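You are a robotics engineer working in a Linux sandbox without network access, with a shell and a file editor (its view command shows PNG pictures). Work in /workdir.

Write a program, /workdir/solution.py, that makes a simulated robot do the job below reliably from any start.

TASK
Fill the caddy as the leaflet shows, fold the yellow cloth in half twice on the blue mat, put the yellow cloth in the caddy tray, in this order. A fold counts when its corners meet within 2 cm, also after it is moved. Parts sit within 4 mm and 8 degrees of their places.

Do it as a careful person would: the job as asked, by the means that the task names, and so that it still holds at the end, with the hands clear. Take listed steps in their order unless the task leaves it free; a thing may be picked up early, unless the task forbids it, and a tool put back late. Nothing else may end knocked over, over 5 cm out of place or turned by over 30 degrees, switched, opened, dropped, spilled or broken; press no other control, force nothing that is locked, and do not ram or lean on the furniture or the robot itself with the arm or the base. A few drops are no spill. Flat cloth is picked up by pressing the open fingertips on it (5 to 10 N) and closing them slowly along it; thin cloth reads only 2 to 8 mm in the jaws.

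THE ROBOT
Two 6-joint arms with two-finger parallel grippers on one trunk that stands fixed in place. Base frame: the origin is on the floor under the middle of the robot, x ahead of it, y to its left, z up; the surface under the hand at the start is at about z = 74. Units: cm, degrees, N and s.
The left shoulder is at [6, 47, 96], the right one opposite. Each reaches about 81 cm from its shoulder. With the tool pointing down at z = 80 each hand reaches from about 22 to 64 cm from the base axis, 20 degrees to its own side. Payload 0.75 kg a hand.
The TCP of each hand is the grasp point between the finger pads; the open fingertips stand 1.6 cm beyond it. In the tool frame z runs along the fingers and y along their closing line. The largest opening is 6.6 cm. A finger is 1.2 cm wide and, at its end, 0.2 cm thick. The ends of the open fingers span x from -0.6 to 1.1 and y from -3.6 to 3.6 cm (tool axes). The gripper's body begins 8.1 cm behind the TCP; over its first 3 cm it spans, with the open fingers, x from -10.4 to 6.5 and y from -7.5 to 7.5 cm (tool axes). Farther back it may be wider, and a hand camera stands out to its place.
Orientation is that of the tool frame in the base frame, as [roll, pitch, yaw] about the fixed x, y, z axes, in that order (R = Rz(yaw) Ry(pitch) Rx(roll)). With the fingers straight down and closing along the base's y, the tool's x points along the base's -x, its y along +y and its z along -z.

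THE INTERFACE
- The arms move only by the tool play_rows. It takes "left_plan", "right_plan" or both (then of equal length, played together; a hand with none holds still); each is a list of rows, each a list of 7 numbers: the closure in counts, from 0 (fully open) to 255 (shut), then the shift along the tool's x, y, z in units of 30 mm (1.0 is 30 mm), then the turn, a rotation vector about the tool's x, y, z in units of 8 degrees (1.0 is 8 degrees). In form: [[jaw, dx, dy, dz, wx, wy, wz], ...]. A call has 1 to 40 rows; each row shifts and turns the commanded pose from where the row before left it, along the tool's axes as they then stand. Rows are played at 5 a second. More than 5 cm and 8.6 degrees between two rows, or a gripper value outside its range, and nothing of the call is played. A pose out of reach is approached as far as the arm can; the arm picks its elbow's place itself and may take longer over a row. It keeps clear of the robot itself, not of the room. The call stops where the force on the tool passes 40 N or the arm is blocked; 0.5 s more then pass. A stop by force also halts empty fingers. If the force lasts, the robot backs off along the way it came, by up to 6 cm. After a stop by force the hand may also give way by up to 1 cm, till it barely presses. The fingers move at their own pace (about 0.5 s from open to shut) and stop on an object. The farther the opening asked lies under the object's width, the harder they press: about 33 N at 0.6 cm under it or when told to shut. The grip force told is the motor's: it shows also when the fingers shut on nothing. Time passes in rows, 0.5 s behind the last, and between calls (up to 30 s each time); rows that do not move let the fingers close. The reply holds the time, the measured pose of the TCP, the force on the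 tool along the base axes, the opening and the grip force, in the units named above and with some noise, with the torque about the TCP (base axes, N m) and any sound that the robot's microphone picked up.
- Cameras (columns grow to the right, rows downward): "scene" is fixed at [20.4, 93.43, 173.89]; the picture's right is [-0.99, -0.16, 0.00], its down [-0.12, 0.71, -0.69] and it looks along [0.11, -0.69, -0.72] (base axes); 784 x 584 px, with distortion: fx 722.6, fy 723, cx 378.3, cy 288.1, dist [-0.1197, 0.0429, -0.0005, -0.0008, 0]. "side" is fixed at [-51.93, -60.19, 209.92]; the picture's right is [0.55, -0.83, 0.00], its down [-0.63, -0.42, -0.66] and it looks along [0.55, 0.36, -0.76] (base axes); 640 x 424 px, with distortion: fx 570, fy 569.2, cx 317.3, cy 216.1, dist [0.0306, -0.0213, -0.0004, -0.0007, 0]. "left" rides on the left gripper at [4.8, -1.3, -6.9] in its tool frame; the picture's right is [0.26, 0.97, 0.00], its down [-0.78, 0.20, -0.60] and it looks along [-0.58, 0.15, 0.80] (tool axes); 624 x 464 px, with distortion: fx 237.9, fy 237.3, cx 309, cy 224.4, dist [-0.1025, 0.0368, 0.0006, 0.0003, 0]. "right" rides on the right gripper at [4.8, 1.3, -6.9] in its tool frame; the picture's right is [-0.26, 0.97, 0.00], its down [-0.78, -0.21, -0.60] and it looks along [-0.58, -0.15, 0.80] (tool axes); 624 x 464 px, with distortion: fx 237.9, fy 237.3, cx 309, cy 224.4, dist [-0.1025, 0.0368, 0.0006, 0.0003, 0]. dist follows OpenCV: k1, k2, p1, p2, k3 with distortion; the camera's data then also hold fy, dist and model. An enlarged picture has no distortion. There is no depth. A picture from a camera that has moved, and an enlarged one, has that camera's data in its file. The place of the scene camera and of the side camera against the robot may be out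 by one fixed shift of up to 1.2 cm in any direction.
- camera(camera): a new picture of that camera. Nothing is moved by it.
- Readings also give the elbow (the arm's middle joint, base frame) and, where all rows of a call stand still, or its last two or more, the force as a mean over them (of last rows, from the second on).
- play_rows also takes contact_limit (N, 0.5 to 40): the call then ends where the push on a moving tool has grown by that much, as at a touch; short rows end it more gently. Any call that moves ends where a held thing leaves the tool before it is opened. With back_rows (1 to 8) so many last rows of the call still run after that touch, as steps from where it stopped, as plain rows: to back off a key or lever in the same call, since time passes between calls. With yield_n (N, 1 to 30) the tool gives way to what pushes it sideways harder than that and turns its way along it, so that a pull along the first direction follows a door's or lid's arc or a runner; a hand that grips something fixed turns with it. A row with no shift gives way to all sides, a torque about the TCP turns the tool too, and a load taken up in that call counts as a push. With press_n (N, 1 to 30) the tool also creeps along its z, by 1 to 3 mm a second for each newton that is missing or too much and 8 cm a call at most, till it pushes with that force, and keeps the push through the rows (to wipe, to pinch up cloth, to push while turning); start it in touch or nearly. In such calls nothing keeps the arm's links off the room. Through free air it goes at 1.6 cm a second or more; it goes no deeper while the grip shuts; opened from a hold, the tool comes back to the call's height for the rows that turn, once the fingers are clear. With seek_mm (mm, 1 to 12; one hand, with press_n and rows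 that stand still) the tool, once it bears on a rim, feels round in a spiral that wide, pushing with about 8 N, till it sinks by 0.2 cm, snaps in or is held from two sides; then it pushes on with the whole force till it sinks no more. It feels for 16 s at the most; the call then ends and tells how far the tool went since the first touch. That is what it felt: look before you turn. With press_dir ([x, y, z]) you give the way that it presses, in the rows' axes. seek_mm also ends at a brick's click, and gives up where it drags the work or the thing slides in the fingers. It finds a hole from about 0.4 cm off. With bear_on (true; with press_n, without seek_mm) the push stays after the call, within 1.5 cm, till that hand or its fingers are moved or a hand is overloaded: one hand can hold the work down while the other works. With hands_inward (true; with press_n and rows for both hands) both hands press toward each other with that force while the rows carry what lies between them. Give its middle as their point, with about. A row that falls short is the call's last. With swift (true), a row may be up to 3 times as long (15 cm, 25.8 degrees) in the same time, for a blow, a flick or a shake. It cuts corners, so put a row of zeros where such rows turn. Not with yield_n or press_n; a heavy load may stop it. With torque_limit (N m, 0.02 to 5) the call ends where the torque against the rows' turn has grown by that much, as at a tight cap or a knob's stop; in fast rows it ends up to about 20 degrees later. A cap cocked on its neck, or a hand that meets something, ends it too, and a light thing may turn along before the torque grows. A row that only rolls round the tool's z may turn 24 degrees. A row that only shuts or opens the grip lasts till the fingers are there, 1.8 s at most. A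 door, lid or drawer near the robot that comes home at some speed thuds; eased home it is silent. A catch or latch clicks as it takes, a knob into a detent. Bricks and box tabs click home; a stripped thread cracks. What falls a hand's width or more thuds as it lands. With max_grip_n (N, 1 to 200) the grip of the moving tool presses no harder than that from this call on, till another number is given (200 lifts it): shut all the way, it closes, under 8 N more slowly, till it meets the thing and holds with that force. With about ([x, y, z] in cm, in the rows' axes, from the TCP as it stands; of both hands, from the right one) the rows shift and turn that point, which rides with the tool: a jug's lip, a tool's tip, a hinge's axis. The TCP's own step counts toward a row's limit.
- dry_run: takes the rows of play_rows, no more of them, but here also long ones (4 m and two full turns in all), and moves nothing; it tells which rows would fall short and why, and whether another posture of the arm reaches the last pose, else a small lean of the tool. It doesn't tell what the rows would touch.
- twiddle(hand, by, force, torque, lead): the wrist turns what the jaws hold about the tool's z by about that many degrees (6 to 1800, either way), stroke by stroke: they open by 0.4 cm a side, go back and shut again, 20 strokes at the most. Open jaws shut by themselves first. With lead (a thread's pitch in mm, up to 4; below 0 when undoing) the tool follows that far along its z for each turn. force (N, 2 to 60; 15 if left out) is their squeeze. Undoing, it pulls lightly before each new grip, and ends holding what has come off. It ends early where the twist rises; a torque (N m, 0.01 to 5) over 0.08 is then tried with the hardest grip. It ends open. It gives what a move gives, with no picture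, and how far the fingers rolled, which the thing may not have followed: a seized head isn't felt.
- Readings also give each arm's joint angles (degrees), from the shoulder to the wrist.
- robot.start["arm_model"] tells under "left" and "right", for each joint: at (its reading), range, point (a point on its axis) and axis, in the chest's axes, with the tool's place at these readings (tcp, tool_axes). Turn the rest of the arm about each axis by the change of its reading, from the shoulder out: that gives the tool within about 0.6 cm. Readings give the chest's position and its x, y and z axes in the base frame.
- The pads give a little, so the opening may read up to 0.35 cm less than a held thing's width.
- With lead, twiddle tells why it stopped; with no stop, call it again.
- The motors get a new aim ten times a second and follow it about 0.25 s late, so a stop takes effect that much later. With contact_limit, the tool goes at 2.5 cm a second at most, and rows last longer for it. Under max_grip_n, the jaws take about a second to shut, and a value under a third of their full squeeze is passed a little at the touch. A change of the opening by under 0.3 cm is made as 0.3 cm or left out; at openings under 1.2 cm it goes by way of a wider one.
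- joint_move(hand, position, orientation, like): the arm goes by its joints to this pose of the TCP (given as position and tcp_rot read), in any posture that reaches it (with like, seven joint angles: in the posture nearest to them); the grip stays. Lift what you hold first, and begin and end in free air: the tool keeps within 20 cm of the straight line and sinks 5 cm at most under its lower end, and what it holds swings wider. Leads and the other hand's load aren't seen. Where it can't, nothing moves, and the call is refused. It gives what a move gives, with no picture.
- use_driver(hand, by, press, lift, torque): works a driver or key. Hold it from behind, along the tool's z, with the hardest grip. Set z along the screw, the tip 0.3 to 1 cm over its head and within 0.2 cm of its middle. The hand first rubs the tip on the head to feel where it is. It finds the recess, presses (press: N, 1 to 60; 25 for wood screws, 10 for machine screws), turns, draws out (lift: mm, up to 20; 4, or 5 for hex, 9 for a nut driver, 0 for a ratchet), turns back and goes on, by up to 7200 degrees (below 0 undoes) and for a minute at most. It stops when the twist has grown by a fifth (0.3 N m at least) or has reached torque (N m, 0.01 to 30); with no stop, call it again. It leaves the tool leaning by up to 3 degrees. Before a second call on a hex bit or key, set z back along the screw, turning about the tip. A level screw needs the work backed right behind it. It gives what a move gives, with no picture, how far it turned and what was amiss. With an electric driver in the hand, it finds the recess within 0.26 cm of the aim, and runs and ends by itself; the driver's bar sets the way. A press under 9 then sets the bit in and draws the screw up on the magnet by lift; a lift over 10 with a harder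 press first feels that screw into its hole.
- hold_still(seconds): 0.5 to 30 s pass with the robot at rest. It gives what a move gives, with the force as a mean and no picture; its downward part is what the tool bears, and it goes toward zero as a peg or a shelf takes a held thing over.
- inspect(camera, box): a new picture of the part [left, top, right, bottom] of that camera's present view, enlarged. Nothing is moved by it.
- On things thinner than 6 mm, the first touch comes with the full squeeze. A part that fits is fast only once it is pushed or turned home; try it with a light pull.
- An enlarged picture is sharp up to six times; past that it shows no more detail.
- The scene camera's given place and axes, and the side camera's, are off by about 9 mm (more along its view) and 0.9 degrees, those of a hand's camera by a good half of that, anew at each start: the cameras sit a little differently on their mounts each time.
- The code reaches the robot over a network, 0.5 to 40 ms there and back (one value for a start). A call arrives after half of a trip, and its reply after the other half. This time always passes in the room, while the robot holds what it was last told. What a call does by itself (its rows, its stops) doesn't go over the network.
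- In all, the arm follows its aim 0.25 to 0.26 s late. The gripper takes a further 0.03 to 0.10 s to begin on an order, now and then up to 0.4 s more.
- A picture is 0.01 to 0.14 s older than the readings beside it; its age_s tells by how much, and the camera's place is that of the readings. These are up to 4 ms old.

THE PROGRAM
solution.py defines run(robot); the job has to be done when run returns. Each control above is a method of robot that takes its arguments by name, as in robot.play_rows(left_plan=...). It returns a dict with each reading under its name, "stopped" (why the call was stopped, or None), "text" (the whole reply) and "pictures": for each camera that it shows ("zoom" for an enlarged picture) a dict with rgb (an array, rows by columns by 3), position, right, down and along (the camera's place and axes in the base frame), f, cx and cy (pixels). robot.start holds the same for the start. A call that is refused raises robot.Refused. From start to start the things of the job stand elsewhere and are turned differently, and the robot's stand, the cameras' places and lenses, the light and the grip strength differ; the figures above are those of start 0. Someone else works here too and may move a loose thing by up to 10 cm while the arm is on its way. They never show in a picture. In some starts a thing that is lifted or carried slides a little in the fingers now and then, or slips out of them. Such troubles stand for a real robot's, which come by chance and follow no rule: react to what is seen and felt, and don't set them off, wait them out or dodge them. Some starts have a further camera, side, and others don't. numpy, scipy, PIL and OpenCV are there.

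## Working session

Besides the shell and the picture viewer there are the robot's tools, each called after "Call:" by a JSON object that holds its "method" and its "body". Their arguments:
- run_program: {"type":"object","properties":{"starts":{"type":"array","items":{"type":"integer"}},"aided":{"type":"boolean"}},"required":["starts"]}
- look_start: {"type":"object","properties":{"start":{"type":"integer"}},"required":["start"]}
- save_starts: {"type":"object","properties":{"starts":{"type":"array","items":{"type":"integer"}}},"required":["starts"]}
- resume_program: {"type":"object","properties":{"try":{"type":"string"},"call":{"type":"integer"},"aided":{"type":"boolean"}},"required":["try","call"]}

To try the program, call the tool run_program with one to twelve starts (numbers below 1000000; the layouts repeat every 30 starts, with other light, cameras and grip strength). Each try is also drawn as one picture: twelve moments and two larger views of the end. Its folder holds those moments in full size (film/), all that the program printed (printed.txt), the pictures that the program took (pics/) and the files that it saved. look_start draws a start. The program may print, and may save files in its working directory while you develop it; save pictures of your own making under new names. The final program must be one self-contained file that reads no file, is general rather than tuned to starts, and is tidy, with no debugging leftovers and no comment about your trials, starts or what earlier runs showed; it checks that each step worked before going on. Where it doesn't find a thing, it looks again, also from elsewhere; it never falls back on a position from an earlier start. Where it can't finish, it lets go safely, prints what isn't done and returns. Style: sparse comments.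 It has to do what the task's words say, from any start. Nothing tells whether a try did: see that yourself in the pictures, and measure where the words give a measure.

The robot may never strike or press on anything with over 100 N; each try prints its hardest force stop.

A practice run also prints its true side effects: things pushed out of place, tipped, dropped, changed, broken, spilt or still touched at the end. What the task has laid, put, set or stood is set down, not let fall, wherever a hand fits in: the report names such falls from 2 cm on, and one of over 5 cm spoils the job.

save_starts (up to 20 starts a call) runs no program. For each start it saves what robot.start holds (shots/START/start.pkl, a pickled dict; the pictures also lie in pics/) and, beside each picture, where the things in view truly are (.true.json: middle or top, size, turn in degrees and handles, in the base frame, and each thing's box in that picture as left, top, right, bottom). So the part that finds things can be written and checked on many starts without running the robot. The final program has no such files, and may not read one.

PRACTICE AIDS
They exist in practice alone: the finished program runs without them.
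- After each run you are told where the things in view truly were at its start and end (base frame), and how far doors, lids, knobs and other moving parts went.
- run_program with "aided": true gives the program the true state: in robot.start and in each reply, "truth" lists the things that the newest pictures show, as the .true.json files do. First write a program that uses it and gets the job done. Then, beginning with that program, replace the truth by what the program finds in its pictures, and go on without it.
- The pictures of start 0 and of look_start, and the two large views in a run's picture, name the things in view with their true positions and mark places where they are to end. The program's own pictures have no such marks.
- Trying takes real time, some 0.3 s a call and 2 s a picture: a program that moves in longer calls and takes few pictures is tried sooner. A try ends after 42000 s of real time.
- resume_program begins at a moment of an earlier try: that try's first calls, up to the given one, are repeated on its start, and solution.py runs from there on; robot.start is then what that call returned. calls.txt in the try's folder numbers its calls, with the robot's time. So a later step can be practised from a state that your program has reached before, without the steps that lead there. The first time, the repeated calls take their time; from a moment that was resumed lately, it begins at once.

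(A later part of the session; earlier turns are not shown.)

```bash
cd /workdir && ls && wc -l src/* && cat dev/bk.py && cat dev/mk.sh && cat /tmp/x.py
```

```text
__pycache__
dev
pics
runs
shots
solution.py
src
start0
view
  319 src/p1_core.py
  114 src/p2_view.py
  271 src/p3_survey.py
  119 src/p4_items.py
   78 src/p4b_table.py
  255 src/p5_caddy.py
  221 src/p6_cloth.py
  555 src/p7_fold.py
 1932 total
def tell(tag, arm, o, yaw):
    mark(tag + '_', arm); c = corners()[o]; t = fingertips(ROBOT[2])
    print(tag.ljust(7), '%.2f %.2f z%.1f %.1f' % (ROBOT[2].gap, ROBOT[1].gap, t[2] - 74.15, fingertips(ROBOT[1])[2] - 74.15), *[k + str(v.round(1).tolist()).replace(' ', '') for k, v in zip('xyz', (*local(np.r_[t[:2], yaw], c).T, c[:, 2] - 74.3))],
          'pairs %.1f %.1f max %.1f' % (norm(c[0] - c[1]), norm(c[2] - c[3]), norm(c[:, None] - c).max()))
def scene(tag, cam='scene'):
    v = View(ROBOT[1], ROBOT[0].camera(camera=cam)['pictures'][cam]); p = v.project((fingertips(ROBOT[1]) + corners().mean(0)) / 2 + [0, 4, 0], v.reading)
    ROBOT[0].inspect(camera=cam, box=[int(x) for x in (*(p - 75), *(p + 75))]); mark(tag + '_', None)
def book_trial(F, L, R, bias=.3, inside=7.4, w=1.2, tilts=(45, 35), roll=25, rise=.6, comb=0, slack=.3, rin=3, up=0, pull=1.5):
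    P.update({k: v[0] for k, v in CHOICES.items()})
    F.peer(L, F.at(13, 14), 44); fr = frame_of(); c = corners(); l = local(fr, c) - 14.7
    o = [(l @ v).argmax() for v in ((-1, -1), (1, -1), (1, 1), (-1, 1))]; c = c[o, :2]
    ends = (c[[0, 3]] + c[[1, 2]]) / 2; way = bearing(ends[1] - ends[0]); yaw = way - 90; ends += bias * heading(yaw)
    tools = {R: tilted(at_height(ends[0] + rin * heading(way), MAT_TOP), way, tilts[0]), L: tilted(at_height(ends[1] - inside * heading(way), MAT_TOP), way, tilts[1])}
    L.swing(shifted(tools[L], 3 * heading(way), 10)); F.approach(tools); pinch(tools, [4.5])
    span = norm(fingertips(L) - fingertips(R)); arm2 = span - 14.75 + rin; print('span %.1f' % span)
    def book(p, way, turn=0, roll=0, up=0):
        q = p + at_height((14.75 - rin - w / 2 - slack * abs(np.sin(np.radians(turn / 2)))) * heading(way) + w * heading(way + turn / 2) + (arm2 - w / 2 - slack * abs(np.sin(np.radians(turn / 2)))) * heading(way + turn), up)
        return rolled(p, way, roll, tilts[0]), rolled(q, way + turn, roll * np.cos(np.radians(turn)), tilts[1])
    def go2(stops, step=3): sweep({R: [s[0] for s in stops], L: [s[1] for s in stops]}, step)
    at = lambda x, z: F.at(x, 3, z); way = F.yaw + 90; yaw = F.yaw
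    sweep({a: [shifted(a.pose, z=13)] for a in (R, L)}, 2); tell('hung', L, o, yaw)
    edge = lambda y, hang, turn: [book(np.array([STAND_FRONT, y, STAND_TOP]) + d * rot([0, e, 0]) @ [-1, 0, 0], 90, turn) for d, e in bending(hang)]
    go2(edge(-3, 7.5, 0), 4.5)
    go2([book(at(22, 16), way)]); tell('combed', R, o, yaw)
    go2([book(at(x, z), way) for x, z in ((19, 13), (13, 10), (6, 4.5), (2, 2), (0, 1.5))]); tell('strip', R, o, yaw)
    ys = local(np.r_[fingertips(R)[:2], yaw], corners())[:, 1]; rin = 14.75 - ys.mean(); arm2 = span - ys.mean(); print('rin %.1f' % rin)
    go2([book(at(x, z), way) for x, z in ((3, 6), (9, 13), (12, 16))])
    go2([book(at(12, 16), way, -t) for t in range(10, 91, 10)]); scene('half', 'side')
    go2([book(at(12, 16), way, -t) for t in range(100, 181, 10)]); tell('closed', R, o, yaw); scene('closed', 'side')
    if comb: go2(edge(0, comb, -180), 4)
    go2([book(at(20, 16), way, -180, 0, up)]); tell('over', R, o, yaw); scene('over', 'side')
    go2([book(at(x, z), way, -180, -roll * k, up + (rise - up) * k) for x, z, k in ((17, 13, 0), (11, 10, 0), (5, 5, .5), (2, 2.2, 1), (0, 1, 1))]); tell('down', R, o, yaw)
    R.jaws(1.5); sweep({R: [backed(R.pose, 5), shifted(backed(R.pose, 8), z=6)]}, 1.5); tell('off', L, o, yaw)
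    sweep({L: [book(at(-w - pull, 1.5), way, -180, -roll)[1]]}, 1); tell('pulled', R, o, yaw)
    L.jaws(1.5); sweep({L: [shifted(L.pose, -3 * F.ahead, 2), shifted(L.pose, -3 * F.ahead, 8)]}, 1.5)
for a in (L, R)}, 1.5)
    F.stand_by(); F.peer(L, F.at(8, 8), 26); tell('square', L, o, yaw); F.close_up(corners().mean(0), yaw - 100); mark('close_', None)
#!/bin/sh
# dev/mk.sh experiment.py : solution.py = sources (without the final run) + hook + experiment
cd /workdir; cat $(ls src/p*.py | grep -v p9_) dev/hook.py "$@" > solution.py; python3 -m py_compile solution.py
def go(F, L, R): book_trial(F, L, R, inside=5, rin=2.5, tilts=(45, 45), comb=6.5, up=2, rise=1)
```

```bash
cd /workdir && cat src/p1_core.py src/p6_cloth.py
```

```text
"""Fill the caddy, fold the yellow cloth twice on the mat and lay it in the caddy's tray.

Lengths are in cm and angles in degrees. A tool pose is [x, y, z, lean_x, lean_y, spin]:
the fingers point down, are spun about the vertical and then lean toward (lean_x, lean_y).
"""
from collections import namedtuple
from contextlib import suppress
from itertools import product

import cv2
import numpy as np
from scipy import ndimage
from scipy.spatial import KDTree
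from scipy.spatial.transform import Rotation

TABLE = 74.0
MAT_TOP = TABLE + 0.15
MAT_SIZE = np.array([40.0, 37.0])
MAT_COLOUR = np.float32([74, 104, 135])
CADDY_SIZE = np.array([24.0, 26.8])
WALL_TOP = TABLE + 2.2
RIM = TABLE + 3.0
FLOOR = TABLE + 0.4
WELL_ROW = 10.4
STAND_FRONT, STAND_TOP = 17.5, 83.0

# In the leaflet's order. Each is a round body with a cap; well is its place along the caddy's row.
Item = namedtuple("Item", "name colour label width shoulder cap cap_width height well")
ITEMS = (
    Item("air duster", "red", "red", 4.4, 9.6, "red", 1.4, 11.8, -8.6),
    Item("putty pot", "green", "green", 3.8, 5.6, "green", 3.8, 5.6, -3.2),
    Item("screen spray", "teal", "teal", 3.2, 7.8, "white", 1.7, 10.6, 1.6),
    Item("swab tube", "white", "dark", 2.7, 8.1, "white", 2.7, 8.1, 5.9),
    Item("keyboard brush", "orange", "orange", 2.2, 5.4, "dark", 1.8, 7.7, 9.7),
)


class Trouble(Exception):
    """A step did not work."""


# ---------------------------------------------------------------- geometry

def first(pair):
    return pair[0]


def norm(v):
    return np.linalg.norm(v, axis=-1)


def unit(v):
    return np.asarray(v) / np.maximum(norm(v), 1e-9)[..., None]


def heading(angle):
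    return np.stack([np.cos(np.radians(angle)), np.sin(np.radians(angle))], -1)


def bearing(v):
    return np.degrees(np.arctan2(v[..., 1], v[..., 0]))


def left_of(v):
    return np.stack([-v[..., 1], v[..., 0]], -1)


def wrap(angle, period=360):
    return (angle + period / 2) % period - period / 2


def at_height(xy, z):
    xy = np.asarray(xy, float)[..., :2]
    return np.concatenate([xy, np.broadcast_to(np.asarray(z)[..., None], xy[..., :1].shape)], -1)


def placed(place, points):
    """Points of a thing that stands at place = [x, y, yaw], in the base frame."""
    points = np.array(points, float)
    ex = heading(place[2])
    points[..., :2] = place[:2] + points[..., :1] * ex + points[..., 1:2] * left_of(ex)
    return points


def rot(vector):
    return Rotation.from_rotvec(np.radians(vector)).as_matrix()


def frame(position, axes):
    out = np.zeros(np.shape(axes)[:-2] + (4, 4))
    out[..., :3, :3], out[..., :3, 3], out[..., 3, 3] = axes, position, 1
    return out


def pose(xy, z, spin, lean=(0, 0)):
    return np.array([xy[0], xy[1], z, lean[0], lean[1], spin], float)


def shifted(tool, xy=(0, 0), z=0):
    return tool + [xy[0], xy[1], z, 0, 0, 0]


def raised(tool, z):
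    return shifted(tool, z=max(z - tool[2], 0))


def pose_frame(tool):
    return frame(tool[:3], rot([tool[4], -tool[3], 0]) @ rot([0, 0, tool[5]]) @ np.diag([-1, 1, -1]))


def frame_pose(matrix):
    along = matrix[:3, 2]
    lean = unit(along[:2]) * np.degrees(np.arctan2(norm(along[:2]), -along[2]))
    spin = bearing(-rot([-lean[1], lean[0], 0]) @ matrix[:3, 0])
    return np.r_[matrix[:3, 3], lean, spin]


def robust_fit(misfit, start, mean, spread, noise, rounds=6):
    """Gauss-Newton with a Gaussian prior and Cauchy weights. Gives the fit and its covariance."""
    x = np.array(start, float)
    prior = 1 / np.asarray(spread, float) ** 2
    for _ in range(rounds):
        r = misfit(x)
        slope = np.stack([(misfit(x + 1e-3 * e) - r) / 1e-3 for e in np.eye(len(x))], 1)
        step = np.zeros(len(x))
        for _ in range(4):
            left = r + slope @ step
            scale = 2 * max(noise, np.median(np.abs(left)))
            weight = 1 / (1 + (left / scale) ** 2) / noise ** 2
            normal = slope.T @ (weight[:, None] * slope) + np.diag(prior)
            step = -np.linalg.solve(normal, slope.T @ (weight * r) + prior * (x - mean))
        x += step
        if np.abs(slope @ step).max() < 0.1 * noise:
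            break
    return x, np.linalg.inv(normal)


# ---------------------------------------------------------------- arms

class Arm:
    """One arm. Its poses are true ones: the readings corrected by the fitted errors."""

    UPPER, CRANK, FORE, HAND = 30.585, 11.227, 30.0, 19.98
    OPEN = 6.6
    FRICTION = np.array([0.15, 1.0, 0.4, 0.2, 0.25, 0.15])
    # joint zeros, shift and tilt of the base, shift and turn of the camera
    ERROR_SPREAD = np.array([1, 1, 1, 3, 3, 3, .5, .5, .15, .3, .3, .6, .6, .6, .4, .4, .4])

    def __init__(self, robot, name):
        self.robot, self.name = robot, name
        self.side = 1 if name == "left" else -1
        self.shoulder = np.array([6.0, 47.0 * self.side, 96.0])
        self.error = np.zeros(len(self.ERROR_SPREAD))
        self.balance = np.ones(3, np.float32)
        self.lead = np.zeros(6)
        self.note(robot.start)
        self.opening = self.OPEN if self.grip < 5 else 0.0

    def note(self, reply):
        def read(key):
            return np.array(reply[f"{self.name}_{key}"], float)
        self.joints = np.delete(read("joint angles"), 2)
        self.joints[[0, 3, 5]] *= -self.side
        self.reading = frame(read("position"),
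                             Rotation.from_euler("xyz", read("tcp_rot"), degrees=True).as_matrix())
        self.gap, self.grip, self.force = read("finger_gap"), read("grasp_force"), read("force")

    def chain(self, joints):
        waist, upper, elbow, twist, pitch, roll = np.moveaxis(np.radians(joints), -1, 0)
        bent, fore = upper + np.radians(self.CRANK), upper + elbow
        out = self.UPPER * np.sin(bent) + self.FORE * np.sin(fore)
        up = self.UPPER * np.cos(bent) + self.FORE * np.cos(fore)
        axes = (Rotation.from_euler("ZY", np.stack([waist, fore], -1))
                * Rotation.from_euler("ZYZ", np.stack([twist, pitch, roll], -1))).as_matrix()
        wrist = self.shoulder + np.stack([out * np.cos(waist), out * np.sin(waist), up], -1)
        return frame(wrist + self.HAND * axes[..., 2], axes)

    def base(self, error):
        tilt = rot([error[9], error[10], 0])
        return frame(self.shoulder + error[6:9] - tilt @ self.shoulder, tilt)

    def corrected(self, joints, reading, error):
        return (self.base(error) @ self.chain(joints + error[:6])
                @ np.linalg.inv(self.chain(joints)) @ reading)

    def camera(self, joints, reading, error):
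        return self.corrected(joints, reading, error) @ frame(error[11:14], rot(error[14:]))

    @property
    def tool(self):
        return self.corrected(self.joints, self.reading, self.error)

    @property
    def pose(self):
        return self.unwound(frame_pose(self.tool))

    def outward(self, point):
        return unit(np.asarray(point)[..., :2] - self.shoulder[:2])

    def unwound(self, tool):
        ahead = bearing(self.outward(tool))
        return np.r_[tool[:5], ahead + wrap(tool[5] - ahead)]

    def stretch(self, tool):
        """How far the wrist is from the shoulder in this pose."""
        target = np.linalg.inv(self.base(self.error)) @ pose_frame(tool)
        return norm(target[:3, 3] - self.HAND * target[:3, 2] - self.shoulder)

    def joints_for(self, tool):
        target = np.linalg.inv(self.base(self.error)) @ pose_frame(tool)
        wrist = target[:3, 3] - self.HAND * target[:3, 2] - self.shoulder
        a, b, c = self.UPPER, self.FORE, min(norm(wrist), self.UPPER + self.FORE - 0.02)
        waist = bearing(wrist)
        upper = np.degrees(np.arctan2(norm(wrist[:2]), wrist[2])
                           - np.arccos((a * a + c * c - b * b) / (2 * a * c))) - self.CRANK
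        elbow = np.degrees(np.arccos((c * c - a * a - b * b) / (2 * a * b))) + self.CRANK
        hand = rot([0, -upper - elbow, 0]) @ rot([0, 0, -waist]) @ target[:3, :3]
        twist = bearing(hand[:, 2])
        hand = rot([0, 0, -twist]) @ hand
        pitch, roll = np.degrees(np.arctan2([hand[0, 2], hand[1, 0]], [hand[2, 2], hand[1, 1]]))
        return np.array([waist, upper, elbow, twist, pitch, roll]) - self.error[:6]

    def reaches(self, tool, stretch=59.0):
        joints = self.joints_for(tool)
        return (22 < self.stretch(tool) < stretch and 12 < joints[4] < 120
                and abs(joints[3]) < 140 and abs(joints[5]) < 165)

    def turning(self, start, end, count):
        """Poses on which each joint turns evenly, so that the wrist never passes through straight."""
        joints = np.linspace(self.joints_for(start), self.joints_for(end), count + 1)[1:] + self.error[:6]
        return [raised(frame_pose(matrix), min(start[2], end[2])) for matrix in self.base(self.error) @ self.chain(joints)]

    def leg(self, start, end, count):
        line = list(np.linspace(start, end, count + 1)[1:])
        return line if min(self.joints_for(tool)[4] for tool in line) > 10 else self.turning(start, end, count)

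    def aims(self, path):
        """Joint aims for a path, each running ahead by what the joint's friction holds back."""
        joints = np.unwrap([self.joints_for(tool) for tool in [self.pose, *path]], period=360, axis=0)
        aims = [joints[0] + self.lead]
        for before, after in zip(joints, joints[1:]):
            self.lead = np.clip(self.lead + 3 * (after - before), -self.FRICTION, self.FRICTION)
            aims.append(after + self.lead)
        return np.array(aims)

    def row(self, step=(0, 0, 0, 0, 0, 0)):
        return [float(np.clip(255 * (1 - self.opening / self.OPEN), 0, 255)), *map(float, step)]

    def play(self, rows, **options):
        reply = self.robot.play_rows(**{f"{self.name}_plan": rows}, **options)
        self.note(reply)
        return reply

    def move(self, *stops, step=4.0, **options):
        poses, path = [self.pose, *map(self.unwound, stops)], []
        for start, end in zip(poses, poses[1:]):
            path += self.leg(start, end, row_count(end - start, step))
        return follow({self: path}, **options)

    def swing(self, tool, wait=1):
        count = int(np.abs(self.joints_for(tool) - self.joints_for(self.pose)).max() / 8) + 1
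        return follow({self: self.turning(self.pose, tool, count)}, wait=wait)

    def untangle(self):
        """Go back to the first posture if the wrist has flipped over."""
        if self.joints[4] < 0 or abs(self.joints[3]) > 150:
            self.play([self.row([*self.tool[2, :3], 0, 0, 0])] * 4)
            home = [list(self.robot.start[f"{self.name}_{key}"]) for key in ("position", "tcp_rot", "joint angles")]
            self.note(self.robot.joint_move(hand=self.name, position=home[0], orientation=home[1], like=home[2]))

    def settle(self, tool, within=0.12, tries=8, point=(0, 0, 0), height=None):
        """Correct until the given point of the tool is where this pose would have it."""
        for _ in range(tries):
            off = ((self.tool - pose_frame(tool)) @ [*point, 1])[:3]
            if norm(off[:2]) < within and abs(off[2]) < (height or 2 * within):
                return True
            self.move(tool, wait=1)
        return False

    def press(self, rows, force, **options):
        down = [float(part) for part in -self.tool[2, :3]]
        return self.play(rows, press_n=force, press_dir=down, **options)

    def jaws(self, opening, rows=1, wait=2, **options):
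        plan = []
        for self.opening in np.linspace(self.opening, opening, rows + 1)[1:]:
            plan.append(self.row())
        return self.play(plan + [self.row()] * wait, **options)


def row_count(ways, step):
    return np.maximum(norm(ways[..., :3]) / step, norm(ways[..., 3:]) / 7).astype(int) + 1


def steps_between(frames):
    local = np.linalg.inv(frames[:-1]) @ frames[1:]
    turns = Rotation.from_matrix(local[:, :3, :3]).as_rotvec(degrees=True)
    return np.c_[local[:, :3, 3] / 3, turns / 8]


def follow(paths, wait=0, **options):
    """Move one or both arms along paths of equal length. Gives why it stopped, or None."""
    aims = {arm: arm.aims(path) for arm, path in paths.items()}
    steps = np.array([steps_between(arm.chain(aim)) for arm, aim in aims.items()])
    turns = np.abs(np.diff(list(aims.values()), axis=1)).max(-1)
    parts = np.max([norm(steps[..., :3]) / 1.6, norm(steps[..., 3:]), turns / 25], (0, 1)).astype(int) + 1
    plans = {}
    for arm, aim in aims.items():
        fine = [aim[:1]] + [np.linspace(a, b, n + 1)[1:] for a, b, n in zip(aim, aim[1:], parts)]
        rows = [arm.row(step) for step in steps_between(arm.chain(np.concatenate(fine)))]
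        plans[f"{arm.name}_plan"] = rows + [arm.row()] * wait
    for row in range(0, parts.sum() + wait, 40):
        reply = arm.robot.play_rows(**{k: rows[row:row + 40] for k, rows in plans.items()}, **options)
        for arm in paths:
            arm.note(reply)
        if reply["stopped"]:
            return reply["stopped"]
    return None



# ---------------------------------------------------------------- seeing and holding cloth

CLOTH = 29.5
TIP = 1.6

Corner = namedtuple("Corner", "point inward blunt")
# Its corners go round from the near right by the far right; tips are the rim's nearest points to them.
Outline = namedtuple("Outline", "corners tips sides yaw")


class Patch:
    """The cloth as it lies on the table, seen from above."""

    CELL = 0.15

    def __init__(self, views, near, level=MAT_TOP + 0.3, grounds=("blue", "wood")):
        spots = grid(near, 45, self.CELL)
        yellow, ground = np.zeros((2,) + spots.shape[:2], bool)
        for view in views:
            pixels = view.project(at_height(spots, level))
            yellow |= sample(view.mask("yellow"), pixels) > 0.5
            ground |= sample(sum(map(view.mask, grounds)) > 0, pixels) > 0.5
        ground = cv2.morphologyEx(np.uint8(ground), cv2.MORPH_OPEN, disc(2)) > 0
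        mask = ndimage.binary_fill_holes(largest(cv2.morphologyEx(np.uint8(yellow & ~ground), cv2.MORPH_CLOSE, disc(2))))
        self.points, self.area = spots[mask], mask.sum() * self.CELL ** 2
        if self.area < 15:
            raise Trouble("the cloth is not in view")
        columns, rows = cv2.findContours(np.uint8(mask), cv2.RETR_EXTERNAL, cv2.CHAIN_APPROX_NONE)[0][0][:, 0].T
        self.middle, self.rim = self.points.mean(0), spots[rows, columns]
        self.bare = cv2.dilate(np.uint8(ground), disc(5))[rows, columns] > 0
        self.tree = KDTree(self.points)

    def inward(self, point, radius=4):
        return unit(self.points[self.tree.query_ball_point(point, radius)].mean(0) - point)

    def corner(self, way, near=None, span=np.inf):
        """Where the rim's sides meet. Blunt tells how unlike a square corner it is: 1 is 12 degrees or 0.6 cm amiss."""
        point = self.farthest(way, near, span)
        rim = np.roll(self.rim, -norm(self.rim - point).argmin(), 0) - point
        sides = [side[np.abs(np.maximum.accumulate(norm(side)) - 3.7) < 2] for side in (rim, rim[::-1])]
        if min(map(len, sides)) < 5:
            return Corner(point, -unit(way), np.inf)
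        ways = np.array([unit((norm(side) - norm(side).mean()) @ side) for side in sides])
        normals = left_of(ways)
        vertex = np.linalg.lstsq(normals, [side.mean(0) @ n for side, n in zip(sides, normals)], rcond=None)[0]
        blunt = max(abs(np.degrees(np.arcsin(ways[0] @ ways[1]))) / 12, (norm(rim - vertex).min() - 0.2) / 0.6)
        if blunt > 1.5:
            return Corner(point, self.inward(point), blunt)
        return Corner(point + vertex, unit(ways.sum(0)), blunt)

    def farthest(self, way, near=None, span=np.inf):
        rim = self.rim if near is None else self.rim[self.bare & (norm(self.rim - near) < span)]
        if not len(rim):
            raise Trouble("the cloth's corner is not where it was")
        return rim[rim @ unit(way) > (rim @ unit(way)).max() - 0.1].mean(0)

    def outline(self, yaw):
        """The four straight sides that fit the rim."""
        yaw += wrap(cv2.minAreaRect(np.float32(self.rim))[2] - yaw, 90)
        ends, lines = [self.farthest(heading(yaw + turn)) for turn in (-135, -45, 45, 135, -135)], []
        for start, end in zip(ends, ends[1:]):
            along, aside = local(np.r_[(start + end) / 2, bearing(end - start)], self.rim).T
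            side = self.rim[(np.abs(along) < 0.4 * norm(end - start)) & (aside < 4)]
            line = cv2.fitLine(np.float32([start, *side, end]), cv2.DIST_HUBER, 0.3, 0.01, 0.01)[:, 0]
            lines.append(np.cross([*line[2:], 1], [*line[:2], 0]) * np.sign(line[:2] @ (end - start)))
        corners = np.cross(np.roll(lines, 1, 0), lines)
        corners = corners[:, :2] / np.maximum(corners[:, 2:], 0.01)
        tips = np.array([self.rim[norm(self.rim - corner).argmin()] for corner in corners])
        return Outline(corners, tips, norm(np.roll(corners, -1, 0) - corners), yaw)


def largest(mask):
    labels, _ = ndimage.label(mask)
    return labels == 1 + np.bincount(labels.ravel(), minlength=2)[1:].argmax()


def lowest_corner(views, grip):
    """A point a little above the lowest one of the cloth that hangs from the grip."""
    heights = np.arange(max(grip[2] - 1.45 * CLOTH, RIM + 2), grip[2] - 0.3 * CLOTH, 0.3)
    spots = np.array([at_height(grid(grip, 13, 0.3), z) for z in heights])
    votes, fingers = np.zeros(spots.shape[:3]), np.all([view.mask("dark") for view in views], 0)
    for view in views:
        near = cv2.dilate(cv2.erode(np.uint8(view.mask("yellow")), disc(1)), disc(16))
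        yellow = cv2.dilate(cv2.erode(near & view.mask("straw"), disc(1)), disc(3))
        votes += sample(np.maximum(yellow, 0.6 * fingers), view.project(spots))
    hull = spots[largest(votes > 2.5)]
    if len(hull) < 300:
        raise Trouble("the hanging cloth's lowest corner was not seen")
    tip = np.median(hull[hull[:, 2] < hull[0, 2] + 0.1], 0)
    return tip + 2.0 * unit(hull[norm(hull - tip) < 3.5].mean(0) - tip)


def fingertips(arm):
    return (arm.tool @ [0, 0, TIP, 1])[:3]


def check_hold(*arms):
    for arm in arms:
        if arm.gap < 0.035:
            raise Trouble(f"the {arm.name} hand does not hold the cloth")


def hand_cloud(arm, tool):
    matrix, wrist = pose_frame(tool), backed(tool, arm.HAND)[:3]
    way = at_height(-arm.outward(wrist), 0.5)
    forearm = wrist + block((0, 12), (-3, 3), (-3, 3)) @ [way, at_height(left_of(way), 0), (0, 0, 1)]
    return np.concatenate([hand_points(arm.OPEN) @ matrix[:3, :3].T + matrix[:3, 3], forearm])


def dangling(arm, point, spin, lean=(0, 0)):
    """The pose with the fingertips at this point in the air, leaning farther out only where it must."""
    out = arm.outward(point)
    most = min(48 + 3 * (point[2] - TABLE), 90) - lean @ out
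    for short in range(30):
        for tilt in sorted(np.arange(-40, max(most, 1), 3), key=abs):
            tool = backed(pose(point[:2] - short * out, point[2], spin, lean + tilt * out), TIP)
            if arm.stretch(tool) < 60 and arm.reaches(tool, 57.5 + norm(tool[3:5]) / 18):
                return tool
    raise Trouble(f"the {arm.name} hand cannot hold the cloth there")


def tilted(point, spin, tilt):
    """The pose with both fingertips at this point."""
    return backed(pose(point, point[2], spin, tilt * heading(spin)), TIP)


def level(point, way, back=0):
    """The pose with level fingers that point this way, at the point or so far short of it."""
    return backed(pose(point, point[2], way, 90 * heading(way)), back)


def rolled(point, yaw, roll=0, tilt=0):
    """The pose with the fingertips on the point and the wrist rolled to the right and tilted back."""
    axes = rot([0, 0, yaw]) @ rot([roll, 0, 0]) @ rot([0, -tilt, 0]) @ np.diag([-1, 1, -1])
    return backed(frame_pose(frame(point, axes)), TIP)


def scooping(xy, z, yaw, roll, tilt):
    """The rolled pose, half open, whose lower fingertip is this high over the mat."""
    lower = rolled(at_height(xy, MAT_TOP + 0.15 + 0.5 * np.sin(np.radians(tilt)) + z), yaw, roll, tilt)
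    return np.r_[(pose_frame(lower) @ [0, 1.7, 0, 1])[:3], lower[3:]]


def sweep(stops, step=3.0, wait=1):
    """Move one or both hands through their stops, keeping time with each other."""
    legs = {arm: [arm.pose, *map(arm.unwound, poses)] for arm, poses in stops.items()}
    counts = row_count(np.diff(list(legs.values()), axis=1), step).max(0)
    paths = {arm: sum(map(arm.leg, poses, poses[1:], counts), []) for arm, poses in legs.items()}
    holders = [arm for arm in paths if arm.opening == 0 and arm.gap > 0.08]
    for _ in range(4):
        stopped = follow(paths, wait=wait)
        if not stopped:
            return
        check_hold(*holders)
        if "left the tool" not in stopped:
            break
        done = sum(norm(np.array(path)[:, :3] - arm.pose[:3]) for arm, path in paths.items()).argmin()
        paths = {arm: path[done:] for arm, path in paths.items()}
    raise Trouble("a move was stopped")


def press(plans, force):
    """Play rows with the fingertips of one or both hands pressed down."""
    down = unit(-sum(arm.tool[2, :3] for arm in plans)).tolist()
    reply = next(iter(plans)).robot.play_rows(
        **{f"{arm.name}_plan": rows for arm, rows in plans.items()}, press_n=force, press_dir=down)
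    for arm in plans:
        arm.note(reply)
    if reply["stopped"] and "left the tool" not in reply["stopped"]:
        raise Trouble("a hand was stopped on the cloth")


def stroke(arm, way, opening, count):
    """Rows that take the hand this way along the table while its jaws go to the opening."""
    step, rows = np.r_[at_height(way, 0) @ arm.tool[:3, :3] / 3 / count, 0, 0, 0], []
    for arm.opening in np.linspace(arm.opening, opening, count + 1)[1:]:
        rows.append(arm.row(step))
    return rows + [arm.row()]


def rocking(arm, angle):
    return [arm.row((0, 0, 0, angle / 8, 0, 0)), arm.row()]


def slope(arm):
    """By how many degrees the fingertips are out of level."""
    return np.degrees(-arm.tool[2, 1] / arm.tool[2, 2])


def touch(tools, opening, force):
    for arm in tools:
        arm.opening = opening
    sweep({arm: [shifted(tool, z=1.5)] for arm, tool in tools.items()})
    for arm, tool in tools.items():
        arm.settle(shifted(tool, z=0.6), 0.2, 3, height=0.4)
    press({arm: [arm.row()] * 5 for arm in tools}, force)


def pinch(tools, openings, force=8):
    """Pinch up cloth, from ever wider openings until it holds. A narrow one takes only the top layer."""
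    for opening in openings:
        touch(tools, opening, force)
        mark('pressed', next(iter(tools)), aim=np.array([backed(t, -TIP)[:2] for t in tools.values()]))  # dev
        press({arm: rocking(arm, slope(arm)) + stroke(arm, (0, 0), 0, 6) for arm in tools}, force)
        follow({arm: [shifted(arm.pose, z=z) for z in (0, 0.7, 1.4, 2.2)] for arm in tools}, wait=1)
        mark('pinched', next(iter(tools)), opening=opening, gap=[10 * arm.gap for arm in tools])  # dev
        if all(arm.gap > 0.11 for arm in tools):
            return
    for arm in tools:
        arm.jaws(opening)
    raise Trouble("a hand does not get hold of the cloth")


def release(*arms, way=(0, 0)):
    for arm in arms:
        arm.opening = 2.5
    sweep({arm: [arm.pose] * 2 for arm in arms})
    ways = {arm: way - (2 + norm(way)) * arm.outward(arm.pose) * (arm.stretch(arm.pose) > 58) for arm in arms}
    follow({arm: [shifted(arm.pose, min(z / 4, 1) * ways[arm], z) for z in (2, 4, 7, 11)] for arm in arms})
```

```bash
cd /workdir && sed -n 1,300p src/p7_fold.py
```

```text
# ---------------------------------------------------------------- folding

def excess(values):
    return np.maximum(values, 0).max(-1)


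def bending(hang):
    """Distances and elevations from an edge that bend a cloth over it this far below the grip."""
    free = np.hypot(hang + 3, 9), 90 + bearing(np.array([hang + 3, 9]))
    return [free, *[(hang, elevation) for elevation in (90, 65, 40, 20, 40, 65, 90)], free]


class Folding:
    """The bench is where both hands can spread the cloth: x runs away from its near right corner, y to the left."""

    def __init__(self, table):
        self.table, self.left, self.right = table, table.left, table.right
        self.bench = self.choose_bench()
        self.yaw = self.bench[2]
        self.ahead, self.across = heading(self.yaw), heading(self.yaw + 90)
        self.tried = []

    def choose_bench(self):
        left, right, mat, caddy = self.left, self.right, self.table.mat, self.table.caddy
        spots, options = grid(mat[:2] - CLOTH / 2, 16, 1.0).reshape(-1, 1, 2), []
        for yaw in range(-30, 22, 3):
            def at(*points):
                return spots + placed(np.array([0, 0, yaw]), CLOTH * np.array(points))

            def distance(arm, *points):
                return norm(at(*points) - arm.shoulder[:2])

            off_mat = outside(mat, MAT_SIZE, at(*[(x, y) for x in (0, 0.5, 1) for y in (0, 1)]))
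            lean = np.clip((distance(right, (0, 0)) - 57) / 10, 0, 1)
            lacking = np.max([excess(distance(right, (0, 0)) - 68), excess(distance(right, (0.7, 0)) - 77),
                              excess(24 - distance(left, (0, 1))), excess(distance(left, (0.85, 0.55)) - 70),
                              excess(distance(left, (0.3, 0.5)) - 54), excess(off_mat - 3),
                              excess(28 + 3 * lean - at((0, 0))[..., 0]), excess(28 - at((0, 1))[..., 0]),
                              excess(3.5 - outside(caddy, CADDY_SIZE, at(*[(x / 7, 0) for x in range(8)])))], 0)
            cost = (20 * lacking + np.maximum(off_mat + 2, 0).sum(-1) + 0.3 * excess(distance(right, (0, 0)) - 59)
                    + 3 * excess(distance(right, (0.5, -0.3)) - 57.5))
            options.append((cost.min(), *spots[cost.argmin(), 0], yaw))
        return np.array(min(options)[1:])

    def at(self, x, y, z=0):
        return placed(self.bench, [x, y, MAT_TOP + z])

    def clear(self, arm, tool, room=2):
        """The pose, raised until the hand is clear of what stands on the table."""
        options = (shifted(tool, z=z) for z in range(16))
        return next((t for t in options if self.table.room(arm, t, hand_points(2.5)) > room), tool)

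    def stand_by(self):
        arm, rest = self.right, pose((32, -28), 97, 40)
        if norm(arm.pose[:3] - rest[:3]) > 4:
            arm.move(raised(arm.pose, CLEAR - 4), raised(shifted(arm.pose, -6 * arm.outward(arm.pose)), CLEAR))
            arm.swing(rest)

    def peer(self, arm, point, distance, turn=0):
        """Look at the point from as nearly straight above as the arm can."""
        ahead = arm.outward(point)
        point = point[:2] - 0.1 * distance * heading(bearing(ahead) + turn)
        stances = [facing(at_height(point, TABLE), distance, bearing(ahead) + turn, tilt * ahead)
                   for tilt in range(-10, 61, 5)]
        stance = next((s for s in stances if arm.reaches(s, 58)), within_reach(arm, stances[4]))
        arm.opening = arm.OPEN
        sweep({arm: [raised(arm.pose, min(stance[2], CLEAR)), self.clear(arm, stance)]}, 4)
        return look(arm)

    def close_up(self, point, way, tilt=35):
        """An enlarged picture of the point, looking this way at a slant."""
        arm, point = self.left, at_height(point, MAT_TOP + 0.5)
        arm.opening = arm.OPEN
        stance = self.clear(arm, within_reach(arm, facing(point, 24, way, tilt * heading(way))))
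        sweep({arm: [raised(arm.pose, stance[2]), stance]}, 4)
        return magnify(look(arm), point, 6)

    def find_cloth(self, near, distance=44):
        self.stand_by()
        views, patch = [], None
        for turn, elsewhere in ((0, (14, 14)), (50, (14, -10)), (-50, (14, 38)), (0, None)):
            views.append(self.peer(self.left, near, distance, turn))
            try:
                patch = Patch(views, near)
            except Trouble:
                near = elsewhere and self.at(*elsewhere)
                continue
            if patch.bare.mean() > 0.97:
                break
            near = (patch.middle + patch.rim[~patch.bare].mean(0)) / 2
        if patch is None:
            raise Trouble("the cloth was not found")
        return patch

    def pinches(self, arm, point, ridges, count=1):
        """The best poses with both fingertips on the point, closing about square to a ridge, with their cost."""
        options = [((turn / 10) ** 2 + (tilt / 40) ** 2 + (heading(ridge) @ arm.outward(point) < -0.3), ridge + turn, tilt)
                   for ridge in ridges for turn in range(-40, 41, 8) for tilt in range(-44, 49, 4)]
        found = []
        for cost, yaw, tilt in sorted(options):
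            tool = tilted(at_height(point, MAT_TOP), yaw, tilt)
            if (len(found) < count and arm.stretch(tool) < 60 and arm.reaches(tool, 57.5 + abs(tilt) / 18)
                    and min(self.table.room(arm, shifted(tool, z=z), hand_points(arm.OPEN)) for z in (0, 6)) > 1):
                found.append((cost, tool))
        if not found:
            raise Trouble(f"the {arm.name} hand does not reach the cloth")
        return found

    def pinch_pair(self, aims):
        """For each arm's point and ridge, a pose that leaves room for the other hand."""
        right, left = self.right, self.left
        first, second = (self.pinches(arm, *aims[arm], 60) for arm in (right, left))
        trees = [KDTree(hand_cloud(right, tool)) for _, tool in first]
        clouds = [np.concatenate([hand_cloud(left, shifted(tool, z=z)) for z in (0, 4, 8)]) for _, tool in second]
        for _, i, j in sorted((a[0] + b[0], i, j) for i, a in enumerate(first) for j, b in enumerate(second)):
            if trees[i].query(clouds[j], distance_upper_bound=2.5)[0].min() > 2.5:
                return {right: first[i][1], left: second[j][1]}
        raise Trouble("there is no room for both hands")

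    def reaching(self, arm, points, spins, least=6):
        """The least tilted pose on the first point from which the hand also gets to the others."""
        for tilt, spin in product(range(int(least), 49, 2), spins):
            tools = [tilted(at_height(point, MAT_TOP), spin, tilt) for point in points]
            if all(arm.reaches(tool, 57.5 + tilt / 18) and self.table.room(arm, tool, hand_points(4.5)) > 0.5
                   for tool in tools):
                return tools[0]
        raise Trouble(f"the {arm.name} hand does not reach the cloth")

    def both_reaching(self, right_aim, left_aim):
        """Hands that press together share one direction in their own axes, so they are tilted about alike."""
        tool = self.reaching(self.right, *right_aim)
        return {self.right: tool, self.left: self.reaching(self.left, *left_aim, max(norm(tool[3:5]) - 24, 6))}

    def approach(self, tools):
        """Bring the hands over these poses, the left one first."""
        left, right = self.left, self.right
        if left in tools:
            sweep({left: [raised(left.pose, TABLE + 8), shifted(tools[left], z=7)]}, 4, wait=0)
        else:
            park(left)
        if right in tools:
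            right.swing(shifted(tools[right], -8 * right.outward(tools[right]), 13))
            sweep({right: [shifted(tools[right], z=7)]}, wait=0)

    def carry(self, span, *stops, step=4.5, leans=(15, 15), over=None):
        """Move both hands, this far apart, through stops (x, z) over the bench or another place."""
        left, right = self.left, self.right
        over = np.r_[self.at(0, min((CLOTH - span) / 2, 3))[:2], self.yaw] if over is None else over
        across = heading(over[2] + 90)
        rights = [self.clear(right, dangling(right, placed(over, [x, 0, MAT_TOP + z]), over[2] + 90, leans[0] * across))
                  for x, z in stops]
        lefts = [dangling(left, backed(shifted(tool, span * across), -TIP)[:3], over[2] - 90, -leans[1] * across)
                 for tool in rights]
        sweep({right: rights, left: lefts}, step)

    def over_stand(self, span, *stops, **options):
        """Carry through stops (distance, elevation) from the front edge of the robot's own stand."""
        stops = [(0, STAND_TOP - MAT_TOP) + distance * heading(180 - elevation) for distance, elevation in stops]
        self.carry(span, *stops, over=np.array([STAND_FRONT, -span / 2, 0]), **options)

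    def straighten(self, span, hang, **options):
        """A hanging edge keeps the curl of lying and would tuck under. Bending it over an edge takes that out."""
        self.over_stand(span, *bending(hang), **options)

    def put_down(self):
        """Lay whatever the hands hold on the mat and draw them back."""
        holders = [arm for arm in (self.right, self.left) if arm.opening == 0]
        if self.right not in holders:
            self.stand_by()
        elif self.left not in holders:
            park(self.left)
        span = min(norm(fingertips(self.left) - fingertips(self.right)) - 1, 24) if len(holders) == 2 else 12
        if holders:
            high = max(fingertips(arm)[2] for arm in holders) - MAT_TOP
            stops = (18, max(high, 16)), (28, max(high - 8, 16)), (24, min(high, 25)), (12, 11), (1, 3)
            try:
                sweep({arm: [self.clear(arm, dangling(arm, self.at(x, 3 + span * (arm is self.left), z),
                                                      self.yaw - 60 * arm.side)) for x, z in stops]
                       for arm in holders}, 4.5)
            finally:
                release(*holders)
            self.stand_by()

    def take_rim(self, patch):
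        """The left hand pinches the cloth where it sticks out farthest."""
        left, rim = self.left, patch.rim[::3]
        cost = (sum(norm(rim - spot) < 4 for spot in self.tried[-2:]) + ~patch.bare[::3] - norm(rim - patch.middle) / 50
                + 3 * (outside(self.table.caddy, CADDY_SIZE, rim) < 6) + 3 * (norm(rim - left.shoulder[:2]) > 66)
                + 3 * (rim[:, 0] < STAND_FRONT + 10) + 2 * (outside(self.table.mat, MAT_SIZE, rim) > 3))
        spot = rim[cost.argmin()]
        self.tried.append(spot)
        inward = patch.inward(spot)
        tool = self.pinches(left, spot + 3.5 * inward, bearing(inward) + np.arange(0, 360, 90))[0][1]
        sweep({left: [shifted(tool, z=12)]}, 4, wait=0)
        pinch({left: tool}, (3.5, 4.5, 6))

    def find_tip(self, holder, taker, near, way, back, heights):
        views = []
        for turn, z in zip((18, -18, 0), heights):
            around = way - turn * taker.side
            aim = around + 8 * taker.side
            tool = pose(near[:2] - back * heading(around), z + 0.17 * back, aim, 80 * heading(aim))
            taker.swing(self.clear(taker, tool))
            views.append(look(taker))
        return lowest_corner(views, fingertips(holder))

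    def take_tip(self, holder, taker):
        """One hand lets the cloth hang and the other takes its lowest corner. Gives the length between them."""
        def aloft(arm, y):
            point = np.array([38.0, y * arm.side, 126.0])
            return dangling(arm, point, bearing(arm.outward(point)))

        if taker.opening == 0:
            sweep({holder: [aloft(holder, 7)], taker: [aloft(taker, 7)]}, 4, wait=0)
            taker.jaws(taker.OPEN)
            sweep({taker: [aloft(taker, 24)]}, 4, wait=0)
        else:
            sweep({holder: [dangling(holder, fingertips(holder) + [0, 0, 28], holder.pose[5]), aloft(holder, 7)]},
                  4, wait=0)
        top = backed(aloft(holder, 7), -TIP)[:3]
        way = bearing(taker.outward(top)) - 42 * taker.side
        taker.opening = taker.OPEN
        tip = self.find_tip(holder, taker, top, way, 21, (95, 92, 89))
        mark('length', None, length=norm(tip - top))  # dev
        turn = wrap(way + 180 - bearing(tip - top))
        turn -= np.clip(turn, -40, 40)
        goal = top + [0, 0, 95 - tip[2]]
        if goal[2] < 110:
            raise Trouble("the cloth hangs in a bundle")
        sweep({holder: [dangling(holder, goal, holder.pose[5] + turn)]}, wait=2)
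        grasp = self.find_tip(holder, taker, goal + rot([0, 0, turn]) @ (tip - top), way, 13, (94.5, 93, 91))
        mark('tip', None, tip=grasp)  # dev
        if not 88 < grasp[2] < goal[2] - 13 or not taker.reaches(level(grasp, way), 60):
            raise Trouble("the hanging corner is out of reach")
        sweep({taker: [level(grasp, way, 7), level(grasp, way, -0.5)]}, 2)
        taker.settle(level(grasp, way, -0.5), 0.4, 2, height=0.3)
        taker.jaws(0, rows=4)
        mark('caught', taker, gap=10 * taker.gap)  # dev
        return norm(fingertips(holder) - grasp)

    def take_diagonal(self):
        """Pass the cloth from hand to hand until they hold opposite corners."""
        holder, taker = self.left, self.right
        for count in range(5):
            length = self.take_tip(holder, taker)
            if count and length > 1.12 * CLOTH:
                return length
            holder, taker = taker, holder
        raise Trouble("the cloth does not hang open")

    def lay_triangle(self, span):
        """Draw the two free corners open over an edge, and lay them down one on the other."""
        self.over_stand(span - 6, (30, 120))
        self.over_stand(span, (19, 115), (17, 60), (28, 12))
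        mark('combed')  # dev
        self.over_stand(span, (33, 60), (31, 100))
        self.carry(span, (27, 26), (20, 20), (4, 5), (1, 3), over=np.r_[self.at(0, 2)[:2], self.yaw])
        release(self.left)

    def open_triangle(self):
        """The left hand takes only the upper of the two corners and turns it up like a page."""
        left, anchor = self.left, fingertips(self.right)
        patch = Patch([self.peer(left, self.at(15, 19), 36)], self.at(14, 14))
        apex = patch.rim[patch.rim @ self.ahead > (patch.rim @ self.ahead).max() - 4]
        spot = apex.mean(0) - P['apex'] * self.ahead
        mark('trail', left, spot=spot, wide=np.ptp(apex @ self.across), far=norm(spot - anchor[:2]))  # dev
        if np.ptp(apex @ self.across) > 16 or norm(spot - anchor[:2]) < CLOTH - 11:
            raise Trouble("no corner trails behind")
        tool = self.pinches(left, spot, [self.yaw + P['ridge']])[0][1]
        sweep({left: [shifted(tool, z=12)]}, 4, wait=0)
        pinch({left: tool}, (2.8, 3.1, 3.4, 3.8, 4.2))
        edge = fingertips(left) - anchor
        sweep({left: [dangling(left, anchor + rot(at_height(-angle * self.across, 0)) @ edge, tool[5])
                      for angle in (30, 60, 90)]})
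        mark('paged', left)  # dev

    def spread(self):
        """Hang the cloth from both hands and draw it away over the mat, so that its free corners lie near."""
        span = min(norm(fingertips(self.left) - fingertips(self.right)), CLOTH - 5)
        sweep({arm: [dangling(arm, at_height(fingertips(arm), 91), arm.pose[5])] for arm in (self.left, self.right)},
              4, wait=0)
        self.carry(span - 1, (8, 31))
        self.straighten(span, 19.3)
        self.carry(span, (-4, 31))
        mark('hung')  # dev
        self.carry(span, (-3, 28), (4, 24.5), (12, 17), (21, 7), (26, 2))
        release(self.left, self.right, way=3 * self.ahead)

    def stretch(self, outline):
        """Press on two opposite corners and draw them apart, to their places on the bench."""
        starts, ends = outline.corners[[0, 2]], placed(self.bench, [[-P['over']] * 2, [CLOTH + P['over']] * 2])
        depths = (norm(outline.tips[[0, 2]] - starts) + 4.5) * [1, -1]
        starts, ends = (pair + np.outer(depths, unit(pair[1] - pair[0])) for pair in (starts, ends))
        arms = self.right, self.left
        tools = self.both_reaching(*[(way, bearing(arm.outward(way[1])) + sorted(range(-50, 51, 10), key=abs))
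                                     for arm, *way in zip(arms, starts, ends)])
        self.approach(tools)
        touch(tools, 1.3, 3)
```

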